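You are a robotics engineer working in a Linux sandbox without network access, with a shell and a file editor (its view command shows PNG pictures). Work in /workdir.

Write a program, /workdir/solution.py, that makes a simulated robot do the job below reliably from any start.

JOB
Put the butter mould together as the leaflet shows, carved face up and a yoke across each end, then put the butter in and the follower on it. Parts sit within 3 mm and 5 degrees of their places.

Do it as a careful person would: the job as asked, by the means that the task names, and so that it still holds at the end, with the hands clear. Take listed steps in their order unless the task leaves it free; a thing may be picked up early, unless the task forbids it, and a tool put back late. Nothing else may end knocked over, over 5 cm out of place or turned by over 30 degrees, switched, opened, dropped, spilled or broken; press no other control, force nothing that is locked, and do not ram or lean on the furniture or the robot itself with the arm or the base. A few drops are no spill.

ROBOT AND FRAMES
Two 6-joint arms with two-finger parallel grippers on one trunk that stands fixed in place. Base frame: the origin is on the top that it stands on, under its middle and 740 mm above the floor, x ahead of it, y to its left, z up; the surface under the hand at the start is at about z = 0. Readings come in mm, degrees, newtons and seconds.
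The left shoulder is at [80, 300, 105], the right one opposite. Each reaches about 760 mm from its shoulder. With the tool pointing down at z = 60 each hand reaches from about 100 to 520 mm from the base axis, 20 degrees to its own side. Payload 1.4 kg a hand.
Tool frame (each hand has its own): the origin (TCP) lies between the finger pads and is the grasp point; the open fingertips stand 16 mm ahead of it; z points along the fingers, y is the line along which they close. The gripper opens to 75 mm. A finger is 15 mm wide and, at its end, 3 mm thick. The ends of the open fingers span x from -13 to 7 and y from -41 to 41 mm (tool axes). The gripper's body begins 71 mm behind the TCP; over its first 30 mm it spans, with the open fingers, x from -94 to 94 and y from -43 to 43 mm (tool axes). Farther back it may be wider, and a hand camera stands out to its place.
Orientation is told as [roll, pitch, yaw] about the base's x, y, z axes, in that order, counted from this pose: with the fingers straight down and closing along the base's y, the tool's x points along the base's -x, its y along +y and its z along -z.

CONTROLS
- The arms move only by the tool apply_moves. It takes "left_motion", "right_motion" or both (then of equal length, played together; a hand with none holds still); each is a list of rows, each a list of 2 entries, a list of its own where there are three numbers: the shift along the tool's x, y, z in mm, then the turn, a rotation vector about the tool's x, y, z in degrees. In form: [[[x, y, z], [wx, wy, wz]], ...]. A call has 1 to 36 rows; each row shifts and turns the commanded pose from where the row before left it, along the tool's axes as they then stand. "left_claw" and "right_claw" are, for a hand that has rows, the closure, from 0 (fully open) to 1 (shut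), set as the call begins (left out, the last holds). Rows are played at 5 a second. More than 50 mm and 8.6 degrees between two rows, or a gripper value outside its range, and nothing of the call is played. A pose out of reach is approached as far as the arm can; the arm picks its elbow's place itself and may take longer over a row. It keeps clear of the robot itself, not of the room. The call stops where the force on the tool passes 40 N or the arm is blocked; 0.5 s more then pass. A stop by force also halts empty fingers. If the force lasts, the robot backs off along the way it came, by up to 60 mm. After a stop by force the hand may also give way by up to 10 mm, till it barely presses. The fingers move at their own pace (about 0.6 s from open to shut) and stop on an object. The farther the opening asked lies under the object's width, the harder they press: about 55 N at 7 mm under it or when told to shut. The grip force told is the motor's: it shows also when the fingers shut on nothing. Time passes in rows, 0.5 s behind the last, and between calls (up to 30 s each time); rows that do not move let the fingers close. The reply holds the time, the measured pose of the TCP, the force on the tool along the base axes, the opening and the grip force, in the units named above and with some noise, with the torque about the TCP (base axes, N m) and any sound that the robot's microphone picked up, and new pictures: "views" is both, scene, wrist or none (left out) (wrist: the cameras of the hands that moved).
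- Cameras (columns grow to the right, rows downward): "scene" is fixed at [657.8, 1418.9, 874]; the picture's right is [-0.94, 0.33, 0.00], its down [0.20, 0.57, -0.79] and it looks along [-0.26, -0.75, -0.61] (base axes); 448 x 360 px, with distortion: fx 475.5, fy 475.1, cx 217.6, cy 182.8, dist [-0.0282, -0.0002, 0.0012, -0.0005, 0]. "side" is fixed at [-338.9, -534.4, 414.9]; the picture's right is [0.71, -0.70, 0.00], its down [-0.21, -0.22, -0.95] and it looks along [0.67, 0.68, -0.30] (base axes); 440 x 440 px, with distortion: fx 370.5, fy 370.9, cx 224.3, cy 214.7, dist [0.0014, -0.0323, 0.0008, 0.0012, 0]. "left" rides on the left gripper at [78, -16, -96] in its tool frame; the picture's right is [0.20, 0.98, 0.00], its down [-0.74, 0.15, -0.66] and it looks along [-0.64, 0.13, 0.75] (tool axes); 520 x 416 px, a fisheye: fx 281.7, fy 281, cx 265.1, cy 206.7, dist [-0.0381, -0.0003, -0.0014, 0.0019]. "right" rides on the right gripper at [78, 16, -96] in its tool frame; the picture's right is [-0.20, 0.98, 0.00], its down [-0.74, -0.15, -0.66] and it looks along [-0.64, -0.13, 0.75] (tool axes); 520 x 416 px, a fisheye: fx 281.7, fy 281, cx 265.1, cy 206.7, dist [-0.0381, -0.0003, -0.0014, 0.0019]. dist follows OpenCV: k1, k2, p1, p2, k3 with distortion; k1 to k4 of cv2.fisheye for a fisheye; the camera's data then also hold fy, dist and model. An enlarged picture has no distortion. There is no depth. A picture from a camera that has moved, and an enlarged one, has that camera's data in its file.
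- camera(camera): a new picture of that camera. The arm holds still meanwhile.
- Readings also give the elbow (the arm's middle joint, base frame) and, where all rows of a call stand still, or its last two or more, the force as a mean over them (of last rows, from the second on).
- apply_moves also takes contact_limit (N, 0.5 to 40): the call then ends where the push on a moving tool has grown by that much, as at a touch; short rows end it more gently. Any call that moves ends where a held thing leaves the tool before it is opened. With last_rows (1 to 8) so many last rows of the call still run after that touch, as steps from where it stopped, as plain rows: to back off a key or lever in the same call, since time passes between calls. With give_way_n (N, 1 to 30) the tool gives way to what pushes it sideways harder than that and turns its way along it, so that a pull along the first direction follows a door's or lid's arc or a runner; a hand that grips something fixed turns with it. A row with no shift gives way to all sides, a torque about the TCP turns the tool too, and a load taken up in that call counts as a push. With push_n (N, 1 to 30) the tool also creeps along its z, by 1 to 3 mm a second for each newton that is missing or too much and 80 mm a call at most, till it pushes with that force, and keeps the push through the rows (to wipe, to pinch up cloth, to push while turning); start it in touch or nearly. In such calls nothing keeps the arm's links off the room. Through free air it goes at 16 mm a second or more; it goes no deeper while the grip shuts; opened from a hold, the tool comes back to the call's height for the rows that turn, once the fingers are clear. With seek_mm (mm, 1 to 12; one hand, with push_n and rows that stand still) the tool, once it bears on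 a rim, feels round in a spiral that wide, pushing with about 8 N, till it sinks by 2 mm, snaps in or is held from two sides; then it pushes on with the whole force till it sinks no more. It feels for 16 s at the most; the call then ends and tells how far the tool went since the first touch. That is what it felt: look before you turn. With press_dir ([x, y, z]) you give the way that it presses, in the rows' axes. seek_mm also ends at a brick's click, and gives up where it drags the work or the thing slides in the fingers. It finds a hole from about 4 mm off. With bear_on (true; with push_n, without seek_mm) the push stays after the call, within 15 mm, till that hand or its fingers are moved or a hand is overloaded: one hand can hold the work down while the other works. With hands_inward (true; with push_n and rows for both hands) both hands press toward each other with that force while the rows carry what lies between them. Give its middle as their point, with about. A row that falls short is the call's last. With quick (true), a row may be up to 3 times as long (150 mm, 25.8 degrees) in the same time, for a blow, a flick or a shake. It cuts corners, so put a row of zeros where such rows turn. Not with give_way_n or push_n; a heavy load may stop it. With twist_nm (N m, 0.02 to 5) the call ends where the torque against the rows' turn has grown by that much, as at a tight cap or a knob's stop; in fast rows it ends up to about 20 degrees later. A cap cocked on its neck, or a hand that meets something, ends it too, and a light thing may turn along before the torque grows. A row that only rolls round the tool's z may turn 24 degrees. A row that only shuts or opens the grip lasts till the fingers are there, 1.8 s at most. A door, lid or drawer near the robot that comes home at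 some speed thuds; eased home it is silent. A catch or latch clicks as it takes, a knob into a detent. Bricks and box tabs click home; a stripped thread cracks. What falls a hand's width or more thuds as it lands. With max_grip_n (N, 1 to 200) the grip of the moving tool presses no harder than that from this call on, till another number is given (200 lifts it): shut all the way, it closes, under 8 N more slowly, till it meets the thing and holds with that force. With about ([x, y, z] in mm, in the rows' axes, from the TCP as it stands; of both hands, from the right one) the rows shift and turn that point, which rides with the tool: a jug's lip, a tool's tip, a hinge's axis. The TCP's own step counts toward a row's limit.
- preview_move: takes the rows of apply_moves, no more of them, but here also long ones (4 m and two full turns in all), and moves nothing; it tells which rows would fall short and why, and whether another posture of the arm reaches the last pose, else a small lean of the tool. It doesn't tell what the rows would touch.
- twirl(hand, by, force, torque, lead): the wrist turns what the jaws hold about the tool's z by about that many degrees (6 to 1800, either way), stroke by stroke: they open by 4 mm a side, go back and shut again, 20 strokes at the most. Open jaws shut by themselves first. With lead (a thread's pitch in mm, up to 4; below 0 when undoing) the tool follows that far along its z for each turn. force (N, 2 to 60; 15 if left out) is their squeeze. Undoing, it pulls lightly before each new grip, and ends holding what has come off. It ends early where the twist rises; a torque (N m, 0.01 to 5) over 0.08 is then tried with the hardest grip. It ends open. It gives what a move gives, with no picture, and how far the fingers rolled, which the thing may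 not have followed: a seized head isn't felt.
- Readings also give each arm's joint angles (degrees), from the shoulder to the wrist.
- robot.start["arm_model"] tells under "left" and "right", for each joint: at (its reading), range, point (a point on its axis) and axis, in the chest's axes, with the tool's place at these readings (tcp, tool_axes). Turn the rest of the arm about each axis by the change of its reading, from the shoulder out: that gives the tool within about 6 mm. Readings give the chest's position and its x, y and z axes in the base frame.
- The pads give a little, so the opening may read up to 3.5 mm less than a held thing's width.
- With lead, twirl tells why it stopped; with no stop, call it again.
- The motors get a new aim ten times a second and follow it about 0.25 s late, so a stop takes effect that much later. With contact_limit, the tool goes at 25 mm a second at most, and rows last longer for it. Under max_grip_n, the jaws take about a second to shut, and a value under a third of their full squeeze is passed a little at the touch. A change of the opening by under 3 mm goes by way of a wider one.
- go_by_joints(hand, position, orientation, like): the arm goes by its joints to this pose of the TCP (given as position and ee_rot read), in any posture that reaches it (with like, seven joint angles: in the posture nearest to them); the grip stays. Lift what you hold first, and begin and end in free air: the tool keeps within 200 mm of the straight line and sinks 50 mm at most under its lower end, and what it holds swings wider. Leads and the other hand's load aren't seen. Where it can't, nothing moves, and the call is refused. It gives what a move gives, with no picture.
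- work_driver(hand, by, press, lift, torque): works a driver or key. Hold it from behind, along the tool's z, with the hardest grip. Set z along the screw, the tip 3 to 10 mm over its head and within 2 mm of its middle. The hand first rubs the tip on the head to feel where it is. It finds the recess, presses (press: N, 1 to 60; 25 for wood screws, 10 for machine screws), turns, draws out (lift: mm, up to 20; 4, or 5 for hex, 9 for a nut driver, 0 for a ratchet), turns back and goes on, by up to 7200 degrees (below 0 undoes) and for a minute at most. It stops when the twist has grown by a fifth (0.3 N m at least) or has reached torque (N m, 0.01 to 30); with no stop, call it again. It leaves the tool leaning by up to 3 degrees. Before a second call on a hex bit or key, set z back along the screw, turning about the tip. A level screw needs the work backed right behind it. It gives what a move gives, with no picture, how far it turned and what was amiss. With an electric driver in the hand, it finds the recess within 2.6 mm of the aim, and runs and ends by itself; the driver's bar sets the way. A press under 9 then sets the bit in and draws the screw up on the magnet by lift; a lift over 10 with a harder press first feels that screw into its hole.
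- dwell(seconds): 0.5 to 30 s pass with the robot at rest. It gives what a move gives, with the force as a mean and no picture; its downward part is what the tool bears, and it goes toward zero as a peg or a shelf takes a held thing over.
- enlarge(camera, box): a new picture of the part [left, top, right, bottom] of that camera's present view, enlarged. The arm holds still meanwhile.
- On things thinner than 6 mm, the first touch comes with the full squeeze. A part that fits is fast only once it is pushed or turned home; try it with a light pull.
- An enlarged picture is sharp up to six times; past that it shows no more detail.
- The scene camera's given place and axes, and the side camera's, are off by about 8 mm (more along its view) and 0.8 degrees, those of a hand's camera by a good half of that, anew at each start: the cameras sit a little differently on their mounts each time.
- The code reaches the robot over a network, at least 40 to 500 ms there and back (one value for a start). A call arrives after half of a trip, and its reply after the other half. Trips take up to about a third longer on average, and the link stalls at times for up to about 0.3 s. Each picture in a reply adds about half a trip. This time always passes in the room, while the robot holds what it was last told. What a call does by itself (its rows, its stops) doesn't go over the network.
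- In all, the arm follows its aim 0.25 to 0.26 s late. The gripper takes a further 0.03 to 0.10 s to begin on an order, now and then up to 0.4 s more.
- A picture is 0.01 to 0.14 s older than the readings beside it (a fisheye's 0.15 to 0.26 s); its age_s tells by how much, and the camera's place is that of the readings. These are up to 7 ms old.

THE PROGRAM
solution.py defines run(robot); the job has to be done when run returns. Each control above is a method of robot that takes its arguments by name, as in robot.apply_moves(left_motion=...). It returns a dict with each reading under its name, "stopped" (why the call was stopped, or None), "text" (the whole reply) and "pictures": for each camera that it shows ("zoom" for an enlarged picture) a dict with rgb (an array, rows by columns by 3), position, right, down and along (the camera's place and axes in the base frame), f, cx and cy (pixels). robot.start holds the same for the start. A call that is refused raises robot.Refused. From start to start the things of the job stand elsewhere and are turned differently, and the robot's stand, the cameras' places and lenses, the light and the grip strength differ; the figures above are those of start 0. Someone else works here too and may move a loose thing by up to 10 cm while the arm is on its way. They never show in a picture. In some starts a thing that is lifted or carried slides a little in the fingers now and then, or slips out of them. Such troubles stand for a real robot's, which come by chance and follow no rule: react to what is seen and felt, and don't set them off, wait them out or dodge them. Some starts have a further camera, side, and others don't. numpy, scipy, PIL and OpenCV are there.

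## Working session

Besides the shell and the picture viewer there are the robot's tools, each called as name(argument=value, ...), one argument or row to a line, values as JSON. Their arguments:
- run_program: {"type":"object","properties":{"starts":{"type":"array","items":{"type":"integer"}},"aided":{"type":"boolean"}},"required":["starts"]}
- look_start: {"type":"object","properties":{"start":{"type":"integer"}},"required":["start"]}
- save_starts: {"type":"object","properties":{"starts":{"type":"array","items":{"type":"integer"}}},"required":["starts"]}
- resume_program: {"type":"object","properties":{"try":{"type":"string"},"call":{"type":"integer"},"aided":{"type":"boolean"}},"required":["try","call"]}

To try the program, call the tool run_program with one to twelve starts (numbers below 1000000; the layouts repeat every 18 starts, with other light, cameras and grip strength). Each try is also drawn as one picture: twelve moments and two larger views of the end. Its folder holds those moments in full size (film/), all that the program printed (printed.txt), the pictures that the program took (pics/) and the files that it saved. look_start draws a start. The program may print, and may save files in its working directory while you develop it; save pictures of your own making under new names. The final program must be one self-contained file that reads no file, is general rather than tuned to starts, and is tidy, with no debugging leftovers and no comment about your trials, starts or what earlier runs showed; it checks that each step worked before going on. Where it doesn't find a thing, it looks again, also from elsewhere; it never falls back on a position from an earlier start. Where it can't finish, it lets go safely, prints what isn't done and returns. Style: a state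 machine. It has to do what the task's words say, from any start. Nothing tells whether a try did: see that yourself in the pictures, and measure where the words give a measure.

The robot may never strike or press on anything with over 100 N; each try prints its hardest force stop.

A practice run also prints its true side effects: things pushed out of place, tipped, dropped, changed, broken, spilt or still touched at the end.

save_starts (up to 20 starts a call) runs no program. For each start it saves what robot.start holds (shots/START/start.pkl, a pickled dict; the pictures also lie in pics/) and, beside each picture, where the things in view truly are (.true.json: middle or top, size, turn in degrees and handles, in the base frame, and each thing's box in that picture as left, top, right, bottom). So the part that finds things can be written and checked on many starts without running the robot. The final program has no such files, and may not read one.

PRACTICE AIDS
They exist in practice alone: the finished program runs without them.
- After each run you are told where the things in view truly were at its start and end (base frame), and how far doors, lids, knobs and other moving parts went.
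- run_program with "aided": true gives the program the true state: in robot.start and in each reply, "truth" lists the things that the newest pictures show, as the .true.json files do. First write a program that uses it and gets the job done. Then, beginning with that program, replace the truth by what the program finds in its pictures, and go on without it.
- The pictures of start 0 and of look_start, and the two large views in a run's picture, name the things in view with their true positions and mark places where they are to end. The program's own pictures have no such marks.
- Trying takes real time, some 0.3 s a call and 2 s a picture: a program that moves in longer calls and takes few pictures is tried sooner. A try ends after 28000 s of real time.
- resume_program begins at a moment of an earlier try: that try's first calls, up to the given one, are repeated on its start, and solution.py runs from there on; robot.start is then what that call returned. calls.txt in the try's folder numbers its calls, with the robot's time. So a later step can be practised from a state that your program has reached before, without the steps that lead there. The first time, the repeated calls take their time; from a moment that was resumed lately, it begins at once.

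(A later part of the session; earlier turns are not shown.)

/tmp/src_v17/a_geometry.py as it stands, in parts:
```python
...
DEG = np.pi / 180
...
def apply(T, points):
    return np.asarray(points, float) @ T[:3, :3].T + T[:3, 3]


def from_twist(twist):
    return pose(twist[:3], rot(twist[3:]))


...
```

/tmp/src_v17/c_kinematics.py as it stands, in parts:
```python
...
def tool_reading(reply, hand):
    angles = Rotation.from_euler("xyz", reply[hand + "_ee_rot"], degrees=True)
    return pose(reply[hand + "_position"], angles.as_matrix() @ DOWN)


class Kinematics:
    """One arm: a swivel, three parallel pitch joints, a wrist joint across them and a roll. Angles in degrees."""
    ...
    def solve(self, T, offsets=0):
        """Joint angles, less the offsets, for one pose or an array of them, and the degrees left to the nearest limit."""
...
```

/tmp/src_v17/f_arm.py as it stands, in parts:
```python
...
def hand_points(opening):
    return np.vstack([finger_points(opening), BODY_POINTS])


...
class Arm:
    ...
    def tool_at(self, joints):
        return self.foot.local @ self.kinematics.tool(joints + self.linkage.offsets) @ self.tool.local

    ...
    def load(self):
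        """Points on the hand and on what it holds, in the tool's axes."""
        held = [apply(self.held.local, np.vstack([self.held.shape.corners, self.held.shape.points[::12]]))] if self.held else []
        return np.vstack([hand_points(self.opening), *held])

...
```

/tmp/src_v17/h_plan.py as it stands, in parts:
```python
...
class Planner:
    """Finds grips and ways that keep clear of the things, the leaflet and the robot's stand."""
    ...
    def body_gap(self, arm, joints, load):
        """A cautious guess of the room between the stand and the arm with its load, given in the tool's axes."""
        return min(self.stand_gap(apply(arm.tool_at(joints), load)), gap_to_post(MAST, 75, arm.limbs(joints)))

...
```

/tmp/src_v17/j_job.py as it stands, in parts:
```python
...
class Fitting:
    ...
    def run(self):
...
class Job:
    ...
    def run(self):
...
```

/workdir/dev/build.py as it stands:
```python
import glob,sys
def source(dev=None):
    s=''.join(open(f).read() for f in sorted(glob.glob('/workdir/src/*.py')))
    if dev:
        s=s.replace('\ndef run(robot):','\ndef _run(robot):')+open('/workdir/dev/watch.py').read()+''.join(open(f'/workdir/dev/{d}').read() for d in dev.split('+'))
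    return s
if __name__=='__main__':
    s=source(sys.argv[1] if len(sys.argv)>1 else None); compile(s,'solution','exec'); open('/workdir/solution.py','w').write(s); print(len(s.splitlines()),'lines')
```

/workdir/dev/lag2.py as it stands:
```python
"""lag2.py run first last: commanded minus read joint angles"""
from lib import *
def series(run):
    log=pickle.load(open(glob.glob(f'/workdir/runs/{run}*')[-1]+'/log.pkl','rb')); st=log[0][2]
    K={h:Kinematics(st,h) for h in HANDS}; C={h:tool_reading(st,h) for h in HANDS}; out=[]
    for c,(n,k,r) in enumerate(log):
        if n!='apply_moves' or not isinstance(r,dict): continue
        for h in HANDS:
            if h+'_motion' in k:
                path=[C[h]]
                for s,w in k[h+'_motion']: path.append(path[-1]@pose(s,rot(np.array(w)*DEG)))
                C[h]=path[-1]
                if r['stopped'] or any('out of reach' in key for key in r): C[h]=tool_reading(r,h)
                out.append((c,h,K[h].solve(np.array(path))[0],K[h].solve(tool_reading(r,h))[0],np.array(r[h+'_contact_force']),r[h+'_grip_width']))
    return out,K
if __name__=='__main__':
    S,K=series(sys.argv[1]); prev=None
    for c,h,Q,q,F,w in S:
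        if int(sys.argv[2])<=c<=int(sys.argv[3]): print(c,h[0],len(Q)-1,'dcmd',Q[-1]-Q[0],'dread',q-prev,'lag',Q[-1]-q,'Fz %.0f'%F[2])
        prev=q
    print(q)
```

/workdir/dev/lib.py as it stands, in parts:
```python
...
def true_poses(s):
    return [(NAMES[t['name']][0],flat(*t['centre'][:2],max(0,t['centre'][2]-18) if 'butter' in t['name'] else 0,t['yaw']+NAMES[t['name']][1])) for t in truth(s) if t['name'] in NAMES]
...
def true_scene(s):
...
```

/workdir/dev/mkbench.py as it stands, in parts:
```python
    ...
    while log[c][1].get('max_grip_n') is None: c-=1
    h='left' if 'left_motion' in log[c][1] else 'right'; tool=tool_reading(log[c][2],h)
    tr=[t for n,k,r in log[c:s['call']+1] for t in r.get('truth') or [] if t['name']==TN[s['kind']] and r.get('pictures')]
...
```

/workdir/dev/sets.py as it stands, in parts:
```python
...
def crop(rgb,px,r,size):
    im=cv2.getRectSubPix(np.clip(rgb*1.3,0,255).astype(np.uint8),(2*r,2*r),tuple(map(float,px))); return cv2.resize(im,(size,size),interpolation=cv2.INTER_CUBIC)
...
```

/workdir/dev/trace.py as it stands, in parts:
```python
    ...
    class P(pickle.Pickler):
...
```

```bash
cd /workdir/runs; sed -n 558,590p 022_start313/trace.txt | cut -c1-200; grep -n "" 022_start313/calls.txt | sed -n '395,402p;416,424p' | cut -c1-400; ls 022_start313/pics | tail -20 | tr '\n' ' '
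```

```text
[361 780s] == SEARCH 
[361 780s] == CHOOSE 
[398 780s] plan follower left x 0 lean 0 seat 0 cost 1.1 [ 81.8 432.5   0.5]
[398 780s] == CALIBRATE follower
[398 780s] == APPROACH follower
[418 794s] == GRIP follower
[420 802s]   STOPPED stopped in row 4 (left hand): the force on the tool passed its limit at 61 N (the readings are from after the stop) (hand on the robot's body); the commanded pose is now the measu
[420 802s] !! Setback the left arm was stopped: stopped in row 4 (left hand): the force on the tool passed its limit at 61 N (the readings are from after the stop) (hand on the robot's body); the comm
[420 802s] == RECOVER follower
[421 804s]    grip (74.0,) w 73.3 N 0.0
[422 806s] == SEARCH 
[422 806s] == CHOOSE 
[475 806s] plan follower left x 0 lean 0 seat 0 cost 1.4 [ 81.9 432.5   0.5]
[475 806s] == CALIBRATE follower
[475 806s] == APPROACH follower
[497 824s] == GRIP follower
[498 830s] !! Setback the left arm was stopped: left hand out of reach, approached as far as the arm can
[498 830s] == RECOVER follower
[499 832s]    grip (73.8,) w 73.7 N 0.1
[500 834s] == SEARCH 
[500 834s] == CHOOSE 
[523 834s] plan follower left x 0 lean 21 seat 0 cost 1.6 [ 81.9 432.4   0.5]
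[523 834s] == CALIBRATE follower
[523 834s] == APPROACH follower
[558 844s] == GRIP follower
[560 856s]    glide err [-0.7 -5.   1.8] [-0.5  0.1  0. ] w 53.8
[561 858s]    grip (0, 200) w 28.5 N 49.8
[562 859s]    glide err [-0.  -1.5 -1.9] [ 0.4 -0.2 -0.2] w 28.5
[562 859s] == CARRY follower
[563 867s]   track base True s1.1 q0.78 [-0.9 -0.7  0.8 -0.   0.  -0.1] q0.89 [-0.9 -0.7  1.2  0.  -0.  -0.1]
[563 867s]   track follower True s3.2 q0.74 [ 1.9  0.4  1.7  2.4 -0.4  0.4] q0.15 [ 0.9  6.6 -3.7 -1.2  0.3 -1.7] q0.13 [ 3.4 11.2 -0.4  2.6 -1.6 -1.4] q0.48 [ -8.5 -15.6   3.1  -8.8   7.4  -2.5] q0.7
[563 867s]   MISS [0. 0. 0. 0. 0. 0.]
[563 867s] == INSERT follower
395:395 788.1 s preview_move
396:396 788.3 s preview_move
397:397 788.5 s preview_move
398:398 788.7 s preview_move
399:399 793.9 s apply_moves
400:400 794.7 s preview_move
401:401 794.9 s preview_move
402:402 795.1 s preview_move
416:416 798.2 s preview_move
417:417 798.4 s preview_move
418:418 798.6 s preview_move
419:419 800.3 s apply_moves
420:420 802.4 s apply_moves
421:421 803.9 s apply_moves
422:422 805.6 s apply_moves
423:423 805.9 s preview_move
424:424 806.1 s preview_move
469_left.json 469_left.png 526_left.json 526_left.png 549_left.json 549_left.png 575_left.json 575_left.png 610_left.json 610_left.png 614_left.json 614_left.png 615_left.json 615_left.png 629_left.json 629_left.png 632_left.json 632_left.png 633_left.json 633_left.png 
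```

```bash
cd /workdir/dev; cat > /tmp/q.py <<'EOF'
from lib import *
L=pickle.load(open('/workdir/runs/022_start313/log.pkl','rb'))
print(type(L),len(L)); e=L[283]; print(type(e), [type(x) for x in e] if isinstance(e,(list,tuple)) else e.keys())
EOF
cp /tmp/q.py q.py; python3 q.py; sed -n 1,30p lag4.py
```

```text
<class 'list'> 583
<class 'tuple'> [<class 'str'>, <class 'dict'>, <class 'dict'>]
from lag2 import *
A=[]
for d in sorted(glob.glob('/workdir/runs/021*')+glob.glob('/workdir/runs/016*')):
    S,K=series(os.path.basename(d)); per=[[] for _ in range(6)]
    for c,h,Q,q,F,w in S:
        if len(Q)>12 or len(Q)<3 or abs(F[2])>3.5 or w>60: continue
        T,P,ax=K[h].chain(q); com=P[5]+0.45*(T[:3,3]-P[5])
        for j in range(6):
            d1=np.diff(Q[:,j]); 
            if abs(d1.sum())>3*FRICTION[j] and d1[-1]*d1.sum()>0 and abs(d1[-1])<2.5:
                g=[np.cross(p-P[j],-Z)@ax[j]/100 for p in (com,P[3],P[2])]
                per[j].append([np.sign(d1[-1]),*g,Q[-1,j]-q[j]])
    out=[]
    for j,p in enumerate(per):
        p=np.array(p); X_=p[:,:2] if j not in(1,2) else p[:,:3]; b=np.linalg.lstsq(X_,p[:,-1],rcond=None)[0]; out.append((b[0],np.std(p[:,-1]-X_@b),len(p)))
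    A.append([o[0] for o in out]); print(d[-3:],' '.join('%5.2f±%.2f(%3d)'%o for o in out))
print(np.mean(A,0),np.std(A,0))
```

```bash
cd /workdir/dev; cat > q.py <<'EOF'
from lib import *
def show(run,calls,hand):
    L=pickle.load(open(f'/workdir/runs/{run}/log.pkl','rb')); st=pickle.load(open(f'/workdir/shots/{int(run[-3:])%18}/start.pkl','rb')); K=Kinematics(st,hand)
    print(K.limits.T)
    for c in calls:
        n,k,r=L[c]; print(c,n,r.get('text','')[:0],{a:b for a,b in r.items() if 'reach' in a}, r.get(hand+'_joint angles'),r.get(hand+'_position'),r.get(hand+'_ee_rot'), len(k.get(hand+'_motion',[])), r.get(hand+'_contact_force'))
show('022_start313',[283,284,285,286,287,419,420,498,560],'left')
show('022_start317',[493,494,495,498],'right')
show('022_start312',[135,137,138],'left')
L=pickle.load(open(f'/workdir/runs/022_start313/log.pkl','rb')); print(L[284][2].get('text')); print(L[0][0])
for c in range(400,419): print(c,L[c][2].get('text')[:260])
EOF
python3 q.py
```

```text
[[-148.  -88.    2.  -88.    2. -118.]
 [ 173.  118.  175.   88.  178.  118.]]
283 apply_moves  {} [23.9, 16.4, 0.0, 76.6, 83.2, 73.4, -79.0] [378.1, 152.4, 159.8] [0.7, -17.0, -103.6] 12 [1.8, -2.0, 1.0]
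284 apply_moves  {'left hand out of reach, approached as far as the arm can': 'row 2 (row 2: joint 4 at its end (1 is at the shoulder); short by 10.0 mm and 5.0 degrees)'} [23.9, 21.5, 0.0, 73.0, 87.5, 73.4, -80.9] [377.9, 152.6, 146.2] [-4.6, -16.1, -103.9] 4 [-1.9, 0.6, -0.9]
285 apply_moves  {} [23.9, 21.5, 0.0, 73.0, 87.6, 73.4, -81.0] [377.4, 153.0, 146.3] [-4.8, -16.1, -103.9] 1 [-2.2, -0.1, -1.4]
286 apply_moves  {} [23.4, 17.6, 0.0, 76.4, 84.3, 72.9, -80.7] [376.9, 154.8, 153.9] [-1.1, -17.1, -104.2] 5 [-1.7, 0.9, -1.4]
287 apply_moves  {'left hand out of reach, approached as far as the arm can': 'row 2 (row 2: joint 4 at its end (1 is at the shoulder); short by 6.0 mm and 3.0 degrees)'} [23.7, 22.8, 0.0, 72.8, 87.2, 73.0, -80.4] [380.1, 151.6, 139.2] [-5.8, -16.3, -102.9] 4 [-2.3, 0.6, -0.8]
419 apply_moves  {} [-65.4, -25.8, 0.0, 136.9, 69.5, 92.0, -48.9] [75.9, 428.8, 71.9] [0.9, 1.9, 16.6] 5 [2.4, 2.9, 22.9]
420 apply_moves  {} [-65.8, -26.7, 0.0, 137.2, 69.4, 92.0, -48.9] [75.0, 428.4, 72.2] [1.4, 1.5, 17.0] 6 [3.0, 1.6, 17.9]
498 apply_moves  {'left hand out of reach, approached as far as the arm can': "row 3 (row 3: the arm would meet the robot's body; short by 13.0 mm and 0.0 degrees)"} [-96.6, -26.4, 0.0, 135.2, 70.4, 93.0, 54.5] [71.7, 434.3, 77.3] [1.0, -3.0, 151.1] 5 [0.6, 0.7, 0.5]
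560 apply_moves  {} [-71.4, 2.3, 0.0, 129.0, 68.6, 97.1, -9.0] [76.3, 434.2, 43.1] [3.8, 20.7, 61.8] 6 [1.1, -1.1, 0.7]
[[-148.  -88.    2.  -88.    2. -118.]
 [ 173.  118.  175.   88.  178.  118.]]
493 apply_moves  {} [84.5, 28.7, 0.0, 60.4, 79.8, 116.2, 64.4] [137.7, 112.8, 160.5] [-0.9, -28.3, 17.7] 20 [-0.3, -3.1, -1.1]
494 apply_moves  {'right hand out of reach, approached as far as the arm can': 'row 2 (row 2: joint 4 at its end (1 is at the shoulder); short by 4.0 mm and 3.0 degrees)'} [84.2, 36.1, 0.0, 52.9, 87.1, 116.4, 66.0] [139.9, 112.2, 141.3] [-7.5, -25.6, 18.9] 4 [-0.1, -2.0, -2.1]
495 apply_moves  {} [84.2, 36.3, 0.0, 52.6, 87.4, 116.4, 66.0] [139.9, 112.1, 141.2] [-7.7, -25.6, 19.0] 1 [-0.6, -3.4, -1.0]
498 apply_moves  {'right hand out of reach, approached as far as the arm can': 'row 2 (row 2: joint 4 at its end (1 is at the shoulder); short by 4.0 mm and 2.0 degrees)'} [84.0, 36.4, 0.0, 52.5, 87.0, 116.4, 64.4] [142.2, 112.3, 141.0] [-8.1, -25.5, 20.4] 4 [-0.3, -2.3, -2.0]
[[-148.  -88.    2.  -88.    2. -118.]
 [ 173.  118.  175.   88.  178.  118.]]
135 apply_moves  {} [21.9, 20.0, 0.0, 94.5, 82.0, 84.3, 4.4] [282.9, 188.7, 89.4] [-4.4, 16.9, -17.4] 3 [0.8, -1.5, 6.3]
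137 apply_moves  {} [22.1, 21.2, 0.0, 93.7, 82.1, 84.4, 3.5] [285.4, 188.1, 86.5] [-4.5, 17.4, -18.4] 2 [-2.3, -0.9, 4.3]
138 apply_moves  {} [21.9, 21.6, 0.0, 94.5, 81.3, 84.4, 3.4] [285.1, 189.3, 81.3] [-4.5, 17.7, -18.3] 3 [3.4, -3.5, 17.4]
t: 618.8
left_position: [377.9, 152.6, 146.2]
left_ee_rot: [-4.6, -16.1, -103.9]
left_contact_force: [-1.9, 0.6, -0.9]
left_ft_torque: [0.0, -0.02, 0.02]
left_grip_width: 13.1
left_grip_force: 50.0
left_joint angles: [23.9, 21.5, 0.0, 73.0, 87.5, 73.4, -80.9]
left_elbow: [167.0, 253.0, 350.9]
left hand out of reach, approached as far as the arm can: row 2 (row 2: joint 4 at its end (1 is at the shoulder); short by 10.0 mm and 5.0 degrees)
right_position: [235.7, -546.7, 284.0]
right_ee_rot: [0.3, -37.5, -54.7]
right_contact_force: [-0.1, -0.2, -0.1]
right_ft_torque: [0.0, 0.0, 0.02]
right_grip_width: 8.4
right_grip_force: 0.1
right_joint angles: [-54.8, -9.0, 0.0, 80.3, 71.2, 89.6, -0.1]
right_elbow: [47.9, -283.0, 366.1]
left joints allow a turn about the tool's z of: [30.0, -10.0]
chest position: [0.1, 0.0, 105.1]
chest axes: [[1.0, 0.0, 0.0], [0.0, 1.0, 0.0], [0.0, 0.0, 1.0]]
start
400 left hand would fall short: row 20, 21, 22, 23, 24, 28, 29, 30, 31 (row 20: the arm would meet the robot's body; short by 15.0 mm and 3.0 degrees; no clear posture reaches the last pose from here)
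401 left hand would fall short: row 20, 21, 22, 23, 24, 28, 29, 30, 31 (row 20: the arm would meet the robot's body; short by 14.0 mm and 3.0 degrees; no clear posture reaches the last pose from here)
402 left hand would fall short: row 20, 21, 22, 23, 24, 28, 29, 30, 31 (row 20: the arm would meet the robot's body; short by 15.0 mm and 3.0 degrees; no clear posture reaches the last pose from here)
403 left hand would fall short: row 21, 22, 23, 24, 25, 26, 27, 28, 29, 30, 31 (row 21: the arm would meet the robot's body; short by 4.0 mm and 2.0 degrees; no clear posture reaches the last pose from here)
404 left hand would fall short: row 20, 21, 22, 23, 24, 28, 29, 30, 31 (row 20: the arm would meet the robot's body; short by 14.0 mm and 3.0 degrees; no clear posture reaches the last pose from here)
405 left hand would fall short: row 20, 21, 22, 23, 24, 28, 29, 30, 31 (row 20: the arm would meet the robot's body; short by 16.0 mm and 3.0 degrees; no clear posture reaches the last pose from here)
406 left hand would fall short: row 20, 21, 22, 23, 24, 28, 29, 30, 31 (row 20: the arm would meet the robot's body; short by 8.0 mm and 1.0 degrees; no clear posture reaches the last pose from here)
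407 left hand would fall short: row 20, 21, 22, 23, 24, 28, 29, 30, 31 (row 20: the arm would meet the robot's body; short by 16.0 mm and 3.0 degrees; no clear posture reaches the last pose from here)
408 left hand would fall short: row 20, 21, 22, 23, 24, 28, 29, 30, 31 (row 20: the arm would meet the robot's body; short by 16.0 mm and 3.0 degrees; no clear posture reaches the last pose from here)
409 left hand would fall short: row 21, 22, 23, 24, 28, 29, 30, 31 (row 21: the arm would meet the robot's body; short by 8.0 mm and 3.0 degrees; no clear posture reaches the last pose from here)
410 left hand would fall short: row 28, 29, 30, 31 (row 28: the arm would meet the robot's body; short by 14.0 mm and 2.0 degrees; no clear posture reaches the last pose from here)
411 left hand would fall short: row 20, 21, 22, 23, 24, 26, 27, 28, 29, 30, 31 (row 20: the arm would meet the robot's body; short by 11.0 mm and 2.0 degrees; no clear posture reaches the last pose from here)
412 left hand would fall short: row 28, 29, 30, 31 (row 28: the arm would meet the robot's body; short by 16.0 mm and 2.0 degrees; no clear posture reaches the last pose from here)
413 left hand would fall short: row 20, 21, 22, 23, 24, 28, 29, 30, 31 (row 20: the arm would meet the robot's body; short by 17.0 mm and 3.0 degrees; no clear posture reaches the last pose from here)
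414 left hand would fall short: row 31 (row 31: the arm would meet the robot's body; short by 7.0 mm and 3.0 degrees; no clear posture reaches the last pose from here; it does with the tool turned by [-11.0, -10.0, 2.0] degrees about the base axes)
415 left hand would fall short: row 20, 21, 22, 23, 24, 28, 29, 30, 31 (row 20: the arm would meet the robot's body; short by 16.0 mm and 3.0 degrees; no clear posture reaches the last pose from here)
416 left hand would fall short: row 20, 21, 22, 23, 24, 28, 29, 30, 31 (row 20: the arm would meet the robot's body; short by 14.0 mm and 3.0 degrees; no clear posture reaches the last pose from here)
417 every row is in reach
418 left hand would fall short: row 20, 21, 22, 23, 24, 28, 29, 30, 31 (row 20: the arm would meet the robot's body; short by 4.0 mm and 1.0 degrees; no clear posture reaches the last pose from here)
```

```bash
cd /workdir/dev; cat > q.py <<'EOF'
from lib import *
S=true_scene(313); P=Planner(S); arm=S.arms[0]
for q,w in (([-65.4, -25.8, 136.9, 69.5, 92.0, -48.9],54),([-96.6, -26.4, 135.2, 70.4, 93.0, 54.5],54),([-71.4, 2.3, 129.0, 68.6, 97.1, -9.0],54)):
    q=np.array(q); pts=apply(arm.tool_at(q),hand_points(w)); top=arm.kinematics.foot+25*Z
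    d=np.linalg.norm(np.column_stack([pts[:,:2]-top[:2],np.maximum(pts[:,2]-top[2],0)]),axis=1)-58
    print(P.body_gap(arm,q,hand_points(w)),hand_points(w)[d.argmin()],pts[d.argmin()],arm.kinematics.foot)
for s in range(18):
    print(s,[(k.name[:5],int(min(np.linalg.norm(G[:2,3]-(80,y)) for y in(300,-300))),int(np.linalg.norm(G[:2,3]-(20,0)))) for k,G in true_poses(s) if min(np.linalg.norm(G[:2,3]-c) for c in((80,300),(80,-300),(20,0)))<190])
EOF
python3 q.py; ls ../runs/022_start313/film; python3 -c "
from PIL import Image
a=Image.open('/workdir/start0/pics/000_side.png').resize((880,880),Image.LANCZOS); b=Image.open('/workdir/start0/pics/000_scene.png').crop((200,60,448,260)).resize((992,800),Image.LANCZOS)
W=Image.new('RGB',(1872,880)); W.paste(a,(0,0)); W.paste(b,(880,0)); W.save('/tmp/show.png')"
```

```text
14.488832407284846 [  9. -62. -68.] [ 87.58 366.56 139.21] [ 60.1 300.1 105.1]
18.620182835682215 [  9.  62. -68.] [ 53.5 374.8 145.8] [ 60.1 300.1 105.1]
6.843615982577532 [100. -38. -82.] [ 83.62 356.1  152.8 ] [ 60.1 300.1 105.1]
0 [('butte', 303, 134)]
1 [('butte', 142, 211), ('follo', 121, 294)]
2 [('print', 113, 289)]
3 [('yoke', 127, 272)]
4 [('base', 171, 393), ('follo', 160, 452)]
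5 [('follo', 282, 140), ('end b', 110, 296)]
6 [('butte', 223, 165), ('follo', 185, 491)]
7 [('follo', 131, 435)]
8 [('print', 139, 228)]
9 [('print', 188, 152), ('follo', 182, 124), ('end b', 165, 328)]
10 [('print', 185, 411), ('butte', 136, 316)]
11 [('base', 272, 152), ('yoke', 189, 371), ('butte', 174, 479)]
12 [('follo', 139, 412)]
13 [('follo', 140, 435)]
14 [('print', 159, 292)]
15 [('butte', 129, 417), ('follo', 223, 147)]
16 [('print', 224, 155)]
17 [('print', 144, 441), ('butte', 208, 163)]
00_0s.png
01_46s.png
02_74s.png
03_112s.png
04_160s.png
05_203s.png
06_287s.png
07_368s.png
08_507s.png
09_697s.png
10_780s.png
11_910s.png
```

View /tmp/show.png

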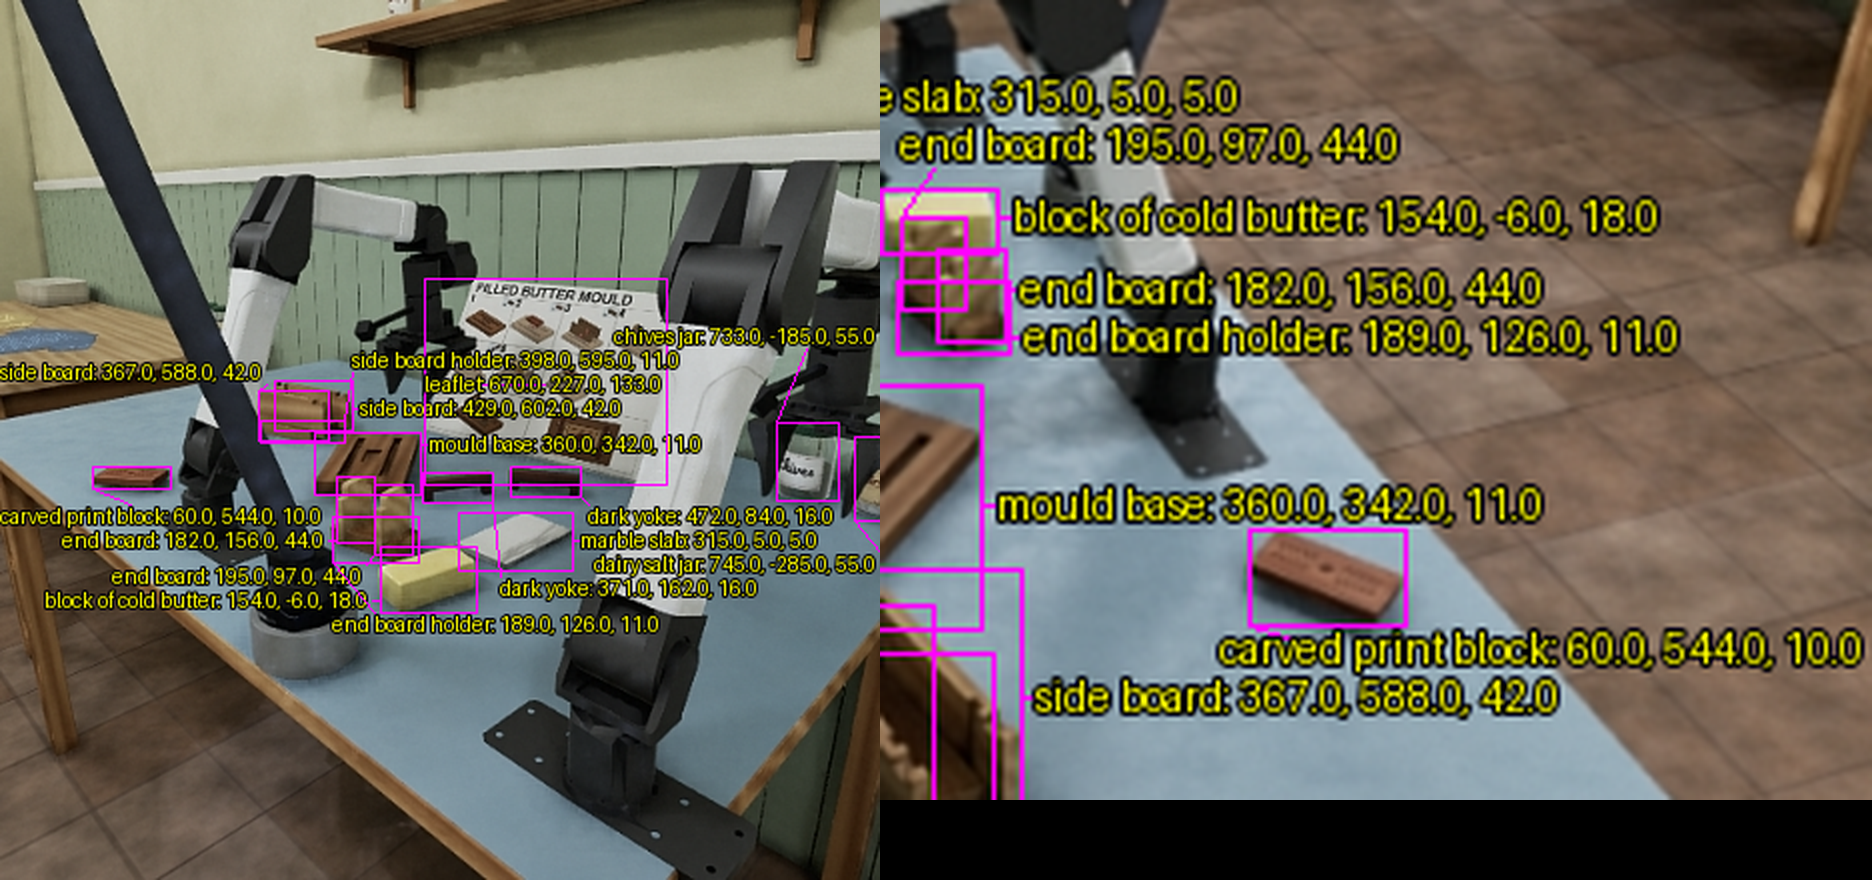

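```bash
cd /workdir/dev; cat > q.py <<'EOF'
from lib import *
run='022_start313'
L=pickle.load(open(f'/workdir/runs/{run}/log.pkl','rb')); st=pickle.load(open(f'/workdir/shots/{int(run[-3:])%18}/start.pkl','rb')); K=Kinematics(st,'left')
def poses(c):
    j=c-1
    while 'left_position' not in L[j][2] or L[j][0]=='preview_move': j-=1
    T=tool_reading(L[j][2],'left'); out=[]
    for a,b in L[c][1]['left_motion']: T=T@from_twist(np.r_[a,np.array(b)*DEG]); out.append(T)
    return out
for c in list(range(477,499))+[417,419,420]:
    P=poses(c); q=K.solve(P[-1])[0]
    print(c,L[c][0][:4],q.round(0),P[-1][:3,3].round(0),L[c][2].get('text')[:110].replace('left hand would fall short: ','') if L[c][0][0]=='p' else '')
for T in poses(417)[15:]: print(K.solve(T)[0],T[:3,3])
print(L[417][2])
EOF
python3 q.py
```

```text
477 prev [-93. -34. 148.  66.  98.  86.] [ 74. 420.  36.] row 20, 21, 22, 23, 24, 28, 29, 30, 31 (row 20: the arm would meet the robot's bod
478 prev [-92. -33. 147.  64.  98.  72.] [ 74. 420.  36.] row 20, 21, 22, 23, 24, 28, 29, 30, 31 (row 20: the arm would meet the robot's bod
479 prev [-82. -33. 147.  68. 105.  97.] [ 75. 420.  36.] row 20, 21, 22, 23, 24, 28, 29, 30, 31 (row 20: the arm would meet the robot's bod
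480 prev [-89. -31. 147.  60.  96.  44.] [ 74. 419.  36.] row 20, 21, 22, 23, 24, 28, 29, 30, 31 (row 20: the arm would meet the robot's bod
481 prev [-82. -35. 148.  65. 105.  82.] [ 75. 419.  36.] row 20, 21, 22, 23, 24, 28, 29, 30, 31 (row 20: the arm would meet the robot's bod
482 prev [-82. -36. 148.  62. 104.  66.] [ 75. 419.  36.] row 20, 21, 22, 23, 24, 28, 29, 30, 31 (row 20: the arm would meet the robot's bod
483 prev [-82. -37. 149.  60. 102.  51.] [ 74. 418.  36.] row 20, 21, 22, 23, 24, 28, 29, 30, 31 (row 20: the arm would meet the robot's bod
484 prev [-67.  -7. 137.  64.  97. -22.] [ 74. 422.  36.] row 28, 29, 30, 31 (row 28: the arm would meet the robot's body; short by 15.0 mm 
485 prev [-74. -14. 139.  62.  93. -15.] [ 73. 421.  36.] row 22, 23, 28, 29, 30, 31 (row 22: the arm would meet the robot's body; short by 
486 prev [-82. -38. 149.  58. 100.  36.] [ 74. 418.  36.] row 21, 22, 23, 24, 28, 29, 30, 31 (row 21: the arm would meet the robot's body; s
487 prev [-73.  -6. 135.  64.  95. -13.] [ 74. 422.  36.] row 30, 31 (row 30: the arm would meet the robot's body; short by 11.0 mm and 2.0 
488 prev [-83. -30. 146.  57.  92.   6.] [ 73. 419.  36.] row 20, 21, 22, 23, 24, 26, 27, 28, 29, 30, 31 (row 20: the arm would meet the rob
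489 prev [-103.  -33.  148.   65.   91.   76.] [ 73. 420.  36.] row 20, 21, 22, 23, 24, 28, 29, 30, 31 (row 20: the arm would meet the robot's bod
490 prev [-72. -38. 149.  64. 112.  76.] [ 75. 418.  36.] row 20, 21, 22, 23, 24, 28, 29, 30, 31 (row 20: the arm would meet the robot's bod
491 prev [-103.  -37.  149.   67.   91.   91.] [ 73. 420.  36.] row 20, 21, 22, 23, 24, 28, 29, 30, 31 (row 20: the arm would meet the robot's bod
492 prev [-76. -22. 143.  59.  91. -17.] [ 73. 420.  36.] row 20, 21, 22, 23, 24, 26, 27, 28, 29, 30, 31 (row 20: the arm would meet the rob
493 prev [-69. -15. 140.  62.  94. -25.] [ 74. 421.  36.] row 22, 23, 28, 29, 30, 31 (row 22: the arm would meet the robot's body; short by 
494 prev [-101.  -30.  147.   63.   91.   63.] [ 73. 420.  36.] row 20, 21, 22, 23, 24, 28, 29, 30, 31 (row 20: the arm would meet the robot's bod
495 prev [-80. -21. 142.  59.  91.  -6.] [ 73. 420.  36.] row 19, 20, 21, 22, 23, 24, 26, 27, 28, 29, 30, 31 (row 19: the arm would meet the
496 prev [-73. -42. 151.  61. 110.  59.] [ 75. 418.  36.] row 20, 21, 22, 23, 24, 28, 29, 30, 31 (row 20: the arm would meet the robot's bod
497 prev [-84. -21. 142.  59.  91.   5.] [ 73. 420.  36.] row 22, 23, 28, 29, 30, 31 (row 22: the arm would meet the robot's body; short by 
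498 appl [-97. -26. 138.  66.  93.  54.] [ 71. 438.  64.] 
417 prev [-84.  -5. 135.  65.  89.   6.] [ 80. 420.  36.] every row is in reach
419 appl [-65. -26. 138.  66.  92. -48.] [ 80. 435.  66.] 
420 appl [-66. -24. 143.  60.  93. -50.] [ 74. 440.  43.] 
[-83.96  -8.6  122.12  78.88  90.61   7.79] [ 78.46 433.78  98.05]
[-84.12  -7.79 122.62  79.42  88.81   5.81] [ 81.27 428.76  96.29]
[-83.98  -7.53 125.87  74.06  90.62   7.77] [ 78.39 434.17  78.02]
[-84.15  -6.72 126.37  74.6   88.82   5.78] [ 81.17 428.69  76.29]
[-84.01  -6.05 129.34  69.11  90.63   7.74] [ 78.32 434.56  57.97]
[-84.17  -5.24 129.85  69.64  88.83   5.76] [ 81.06 428.63  56.29]
[-84.04  -4.11 132.53  63.99  90.63   7.71] [ 78.25 434.95  37.9 ]
[-84.2   -3.31 133.03  64.53  88.83   5.73] [ 80.96 428.57  36.29]
[-84.09 -10.63 123.81  79.22  90.64   7.66] [ 77.02 424.87  97.97]
[-84.26  -9.83 124.32  79.76  88.85   5.67] [ 79.87 419.87  96.33]
[-84.12  -9.58 127.61  74.37  90.65   7.63] [ 76.95 425.26  77.94]
[-84.28  -8.77 128.11  74.91  88.85   5.65] [ 79.76 419.8   76.33]
[-84.15  -8.09 131.13  69.37  90.66   7.61] [ 76.88 425.65  57.89]
[-84.31  -7.29 131.64  69.9   88.86   5.62] [ 79.66 419.74  56.33]
[-84.18  -6.15 134.37  64.18  90.67   7.58] [ 76.8  426.04  37.82]
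[-84.34  -5.34 134.88  64.71  88.87   5.6 ] [ 79.56 419.68  36.33]
{'stopped': None, 'text': 'every row is in reach', 'every row is in reach': '', 'truth': [{'name': 'mould base', 'centre': [305.0, 177.0, 11.0], 'size': [230.0, 130.0, 22.0], 'yaw': 165.0, 'tilt': 0, 'foot_top_z': [0.0, 22.0]}, {'name': 'carved print block', 'centre': [305.0, 177.0, 25.0], 'size': [98.0, 49.0, 19.0], 'yaw': 165.0, 'tilt': 0, 'foot_top_z': [15.0, 34.0]}, {'name': 'side board', 'centre': [298.0, 147.0, 45.0], 'size': [180.0, 12.0, 67.0], 'yaw': 165.0, 'tilt': 0, 'foot_top_z': [11.0, 78.0]}, {'name': 'end board', 'centre': [252.0, 191.0, 58.0], 'size': [10.0, 59.0, 72.0], 'yaw': -15.0, 'tilt': 0, 'foot_top_z': [22.0, 94.0]}, {'name': 'dark yoke', 'centre': [377.0, 158.0, 72.0], 'size': [14.0, 102.0, 32.0], 'yaw': 165.0, 'tilt': 0, 'foot_top_z': [56.0, 88.0]}, {'name': 'side board', 'centre': [314.0, 207.0, 45.0], 'size': [180.0, 12.0, 67.0], 'yaw': -15.0, 'tilt': 0, 'foot_top_z': [11.0, 78.0]}, {'name': 'end board', 'centre': [359.0, 163.0, 58.0], 'size': [10.0, 59.0, 72.0], 'yaw': 165.0, 'tilt': 0, 'foot_top_z': [22.0, 94.0]}, {'name': 'dark yoke', 'centre': [234.0, 196.0, 72.0], 'size': [14.0, 102.0, 32.0], 'yaw': -15.0, 'tilt': 0, 'foot_top_z': [56.0, 88.0]}, {'name': 'block of cold butter', 'centre': [307.0, 176.0, 52.0], 'size': [96.0, 47.0, 36.0], 'yaw': -15.0, 'tilt': 0, 'foot_top_z': [34.0, 70.0]}, {'name': 'follower with a knob', 'centre': [83.0, 431.0, 21.0], 'size': [98.0, 49.0, 42.0], 'yaw': -180.0, 'tilt': 0, 'foot_top_z': [0.0, 42.0]}, {'name': 'side board holder', 'centre': [452.0, 440.0, 11.0], 'size': [140.0, 104.0, 22.0], 'yaw': -69.0, 'tilt': 0, 'foot_top_z': [0.0, 22.0]}, {'name': 'marble slab', 'centre': [214.0, -232.0, 5.0], 'size': [80.0, 130.0, 10.0], 'yaw': -89.0, 'tilt':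 0, 'foot_top_z': [0.0, 10.0]}], 'pictures': {}}
```

```bash
cd /workdir/dev; cat show.py; python3 show.py 022_start312 93,113,114,136 01
```

```text
"""show.py run call[,call...] [overlay] [x0 y0 x1 y1]: pictures of a traced run with the believed things drawn in"""
from lib import *
KINDS={k.name:k for k in (BASE,PRINT,SIDE,END,YOKE,BUTTER,FOLLOWER,SIDE_HOLDER,END_HOLDER)}
def load(run):
    d=glob.glob(f'/workdir/runs/{run}*')[-1]
    return pickle.load(open(d+'/log.pkl','rb')),pickle.load(open(d+'/dump.pkl','rb'))
def shot(log,c):
    p=log[c][2]['pictures']; h='left' if 'left' in p else 'right'; return h,p[h]
def draw(log,dump,c,over=True,scale=1.5):
    h,s=shot(log,c); L=Lens(log[0][2]['pictures'][h]); pic=Picture(s['rgb'],L,L.clear_view([]))
    e=[x for x in dump if x[0]==c]
    return overlay(pic,s['rgb'],[(KINDS[n].shape,T) for n,T in e[-1][4]] if e and over else [],scale)
if __name__=='__main__':
    log,dump=load(sys.argv[1]); mode=sys.argv[3] if len(sys.argv)>3 else '1'; b=list(map(int,sys.argv[4:8])) or [0,0,520,416]
    sc=min(780/(b[2]-b[0]),624/(b[3]-b[1])); ims=[]
    for c in map(int,sys.argv[2].split(',')):
        for m in mode: ims.append(draw(log,dump,c,m=='1',sc)[int(b[1]*sc):int(b[3]*sc),int(b[0]*sc):int(b[2]*sc)])
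    tile(ims,'/tmp/show.png',min(2,len(ims)))
```

View /tmp/show.png

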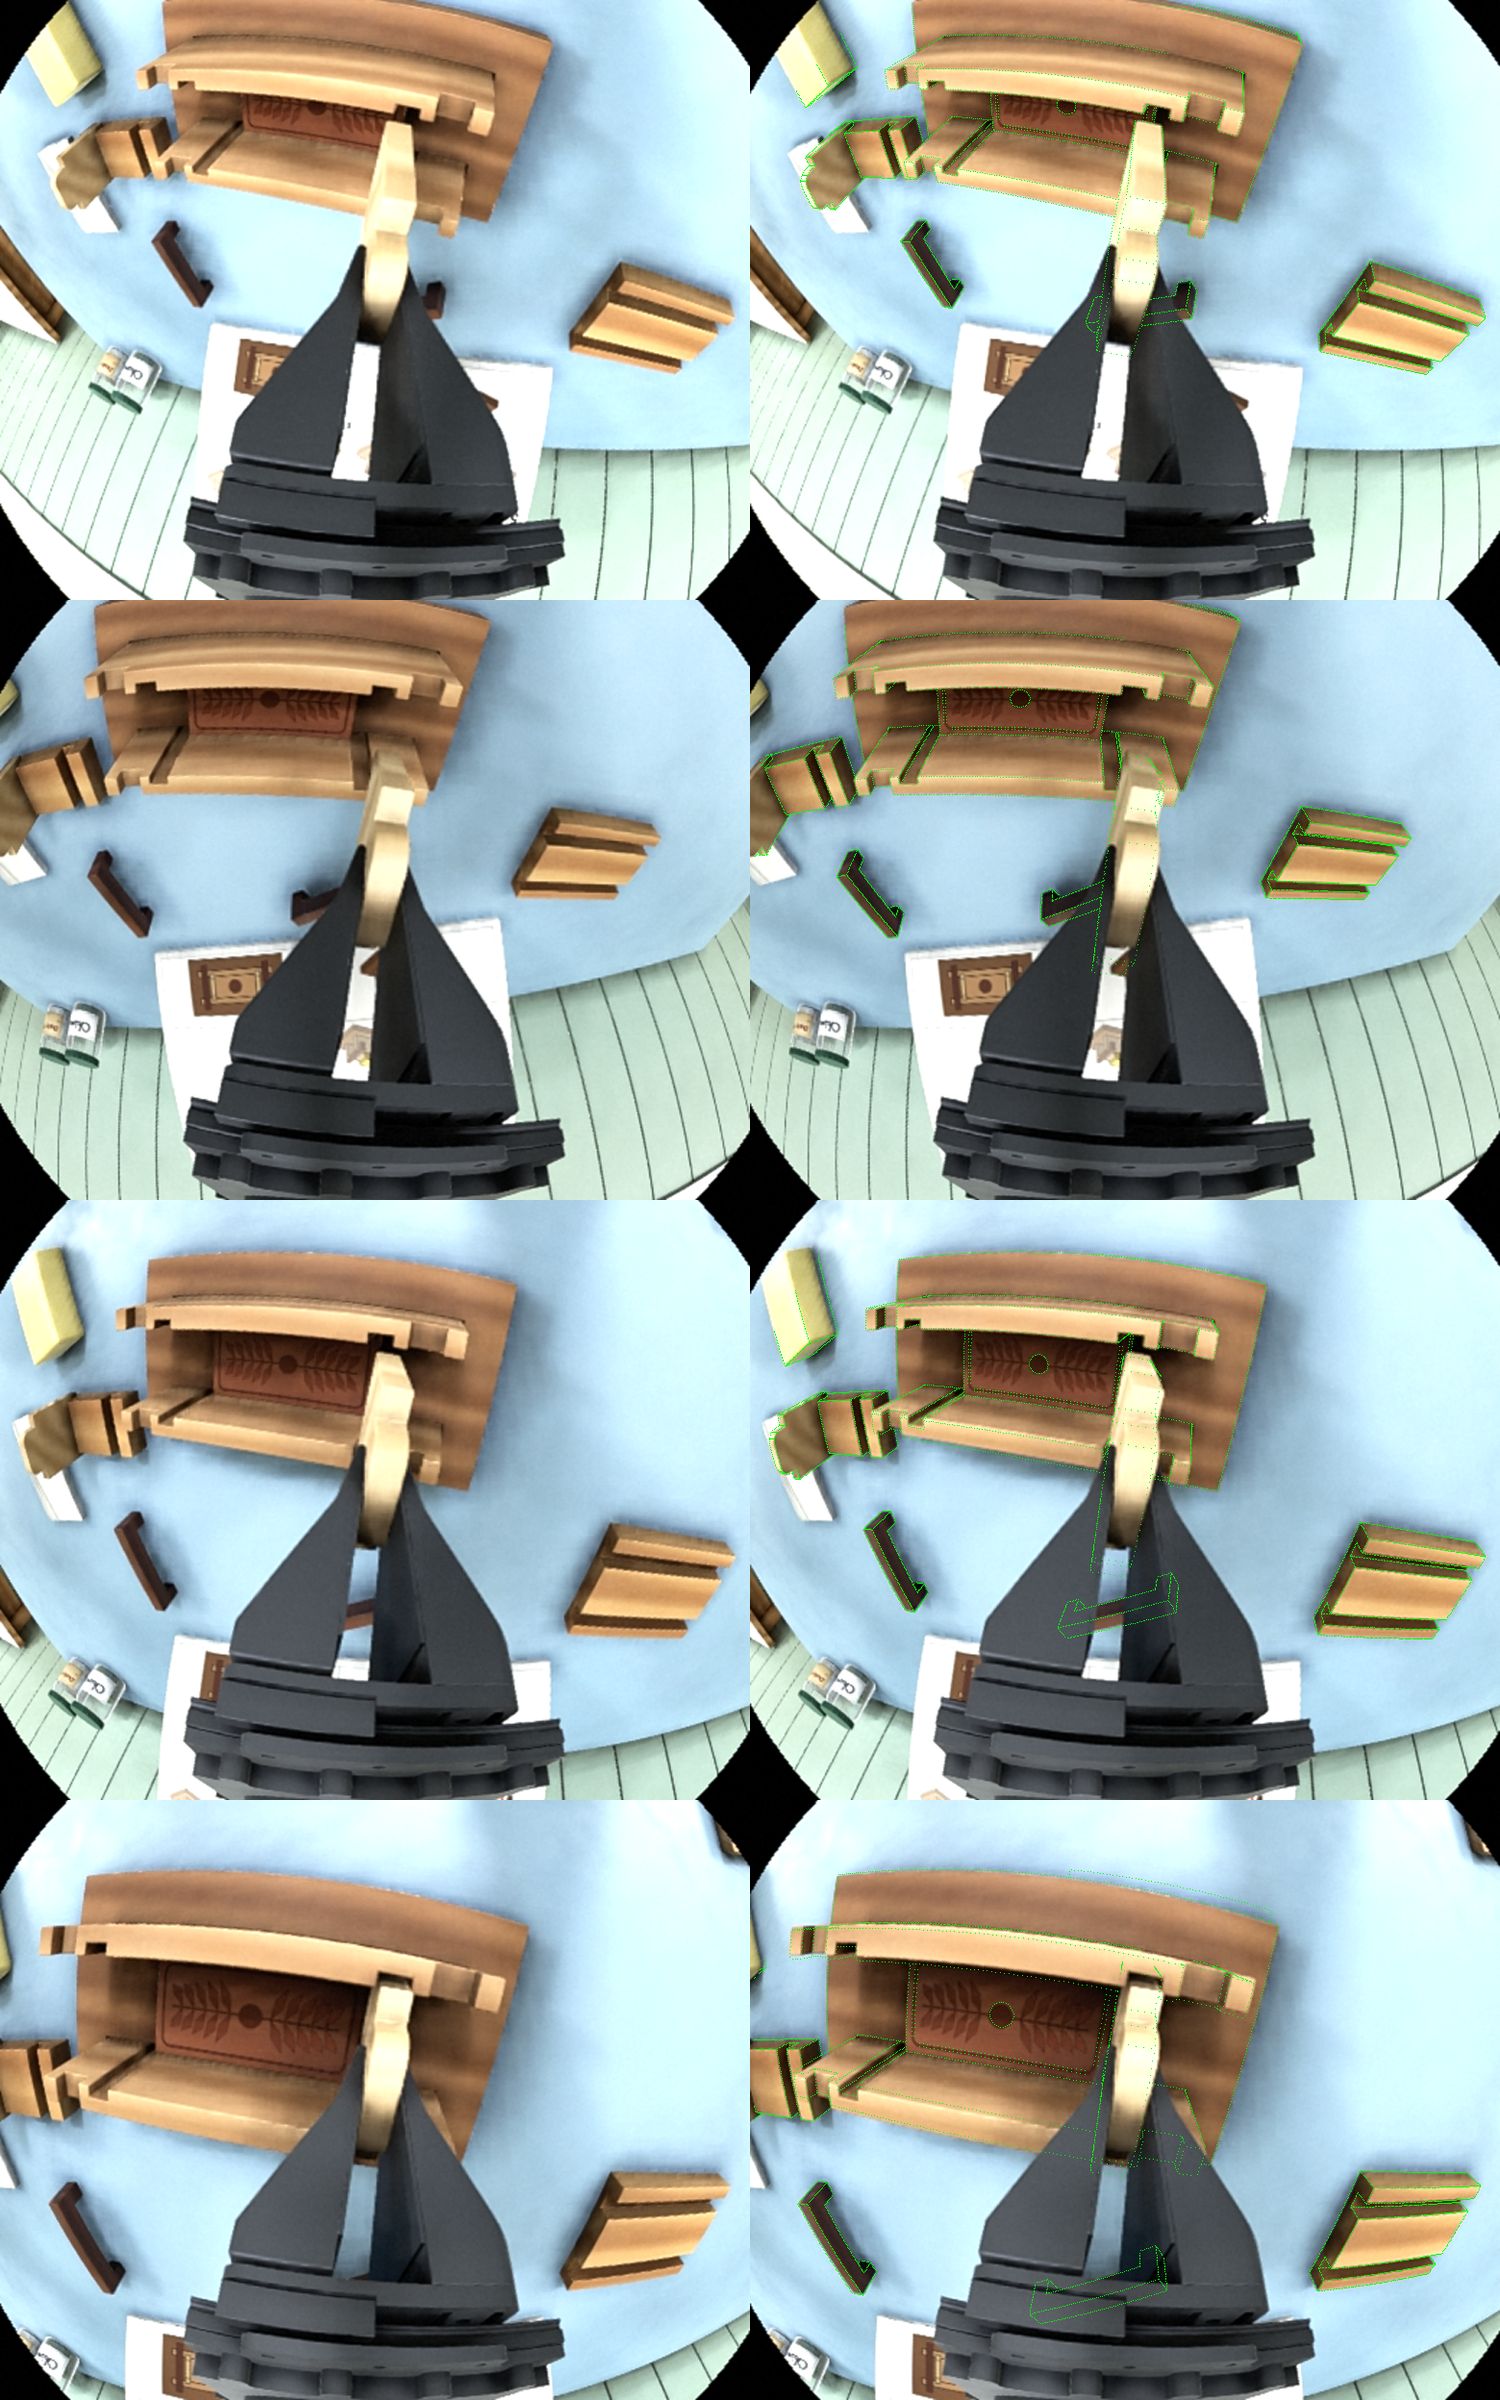

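```bash
cd /workdir/dev; cat swing.py | head -40; sed -n '/^class Picture/,/def colour/p' ../src/d_vision.py
```

```text
"""swing.py runs: search of the held part's angle between the pads, on recorded pictures"""
from show import *
import re
ims=[]
for run in sys.argv[1:]:
    log,dump=load(run); T=open(glob.glob(f'/workdir/runs/{run}*')[-1]+'/trace.txt').read()
    st={int(m[1]):(m[2],m[3]) for m in re.finditer(r'\[(\d+) \d+s\] == (\w+) ?(.*)',T)}
    for c,h,_,_,things in dump:
        s=st[max(k for k in st if k<c)] if c>0 else ('','')
        if s[0] not in('INSERT','CARRY'): continue
        try: h,sh=shot(log,c); w=log[c][2][h+'_grip_width']
        except Exception: continue
        s0=log[0][2]['pictures'][h]; L=Lens(s0)
        tool=inverse(pose(s0['position'],np.column_stack([s0[k] for k in('right','down','along')])))@tool_reading(log[0][2],h)
        pic=Picture(sh['rgb'],L,L.clear_view(hand_solids(w,tool)[:3]))
        c_=[i for i,(n,P) in enumerate(things) if n==s[1]]
        if not c_: continue
        i=min(c_,key=lambda i:np.linalg.norm(apply(things[i][1],KINDS[s[1]].shape.middle)-tool[:3,3])); P=things[i][1]; shape=KINDS[s[1]].shape
        others=[(KINDS[k].shape,Q) for j,(k,Q) in enumerate(things) if j!=i]
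        first=pic.fit(shape,P,spread(1.2,0.7),others)
        if first is None or first.quality>=0.8: continue
        pads=inverse(P)@tool@pose(PAD*Z); carry=adjoint(pads); cov=carry@spread([4,.5,4],[1,5,1])@carry.T+spread(2.3,.7); t=time.time()
        R=[(a,pic.fit(shape,P@pads@turn(Y,a)@inverse(pads),cov,others)) for a in range(-60,61,10)]
        R=[(f.quality-abs(a)*.001,a,f) for a,f in R if f]; R.sort(key=lambda r:-r[0]); q,a,f=R[0]
        e=tw(inverse(pads)@inverse(P)@f.pose@pads); take=q>max(first.quality+.08,.6)
        if take or first.quality<.65: print(run[-3:],c,s[1],'q0 %.2f'%first.quality,'TAKE' if take else '    ','best a%d q%.2f'%(a,f.quality),e.round(0),'next',[(r[1],round(float(r[2].quality),2)) for r in R[1:3]],'%.1fs'%(time.time()-t))
        if take: ims.append(overlay(pic,sh['rgb'],[(shape,f.pose)],.75))
tile(ims[:30],'/tmp/show.png',5)
class Picture:
    """Fits solid models to the edges in one picture of a hand's camera."""

    def __init__(self, rgb, lens, clear):
        self.lens, self.clear = lens, clear
        sharp, soft = (cv2.GaussianBlur(np.float32(rgb), (0, 0), blur) for blur in (0.7, 1.06))
        table = (warmth_of(soft * TABLE / lens.table) < -0.035) & (clear > 3)
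        gain = TABLE / (np.median(soft[table], axis=0) if table.sum() > 2000 else lens.table)
        self.image, soft = gain * sharp, gain * soft
        self.slopes = [cv2.Sobel(self.image, cv2.CV_32F, *order, ksize=3, scale=1 / 8) for order in ((1, 0), (0, 1))]
        self.darkness = 0.25 * np.log(110 / (soft.mean(2) + 10))
        self.warmth, self.hue = warmth_of(soft), np.log((soft + 6) / (TABLE + 6)) @ np.float32([1, -2, 1])
        self.pale = np.float32((np.abs(self.warmth) < 0.04) & (self.darkness < 0))

    def at(self, layer, points):
        return lookup(layer, self.lens.project(points)[None])[0] if len(points) else np.zeros(0)

    def shows(self, points):
        return self.at(self.clear, points) > 3

    def colour(self, shape, T, others):
```

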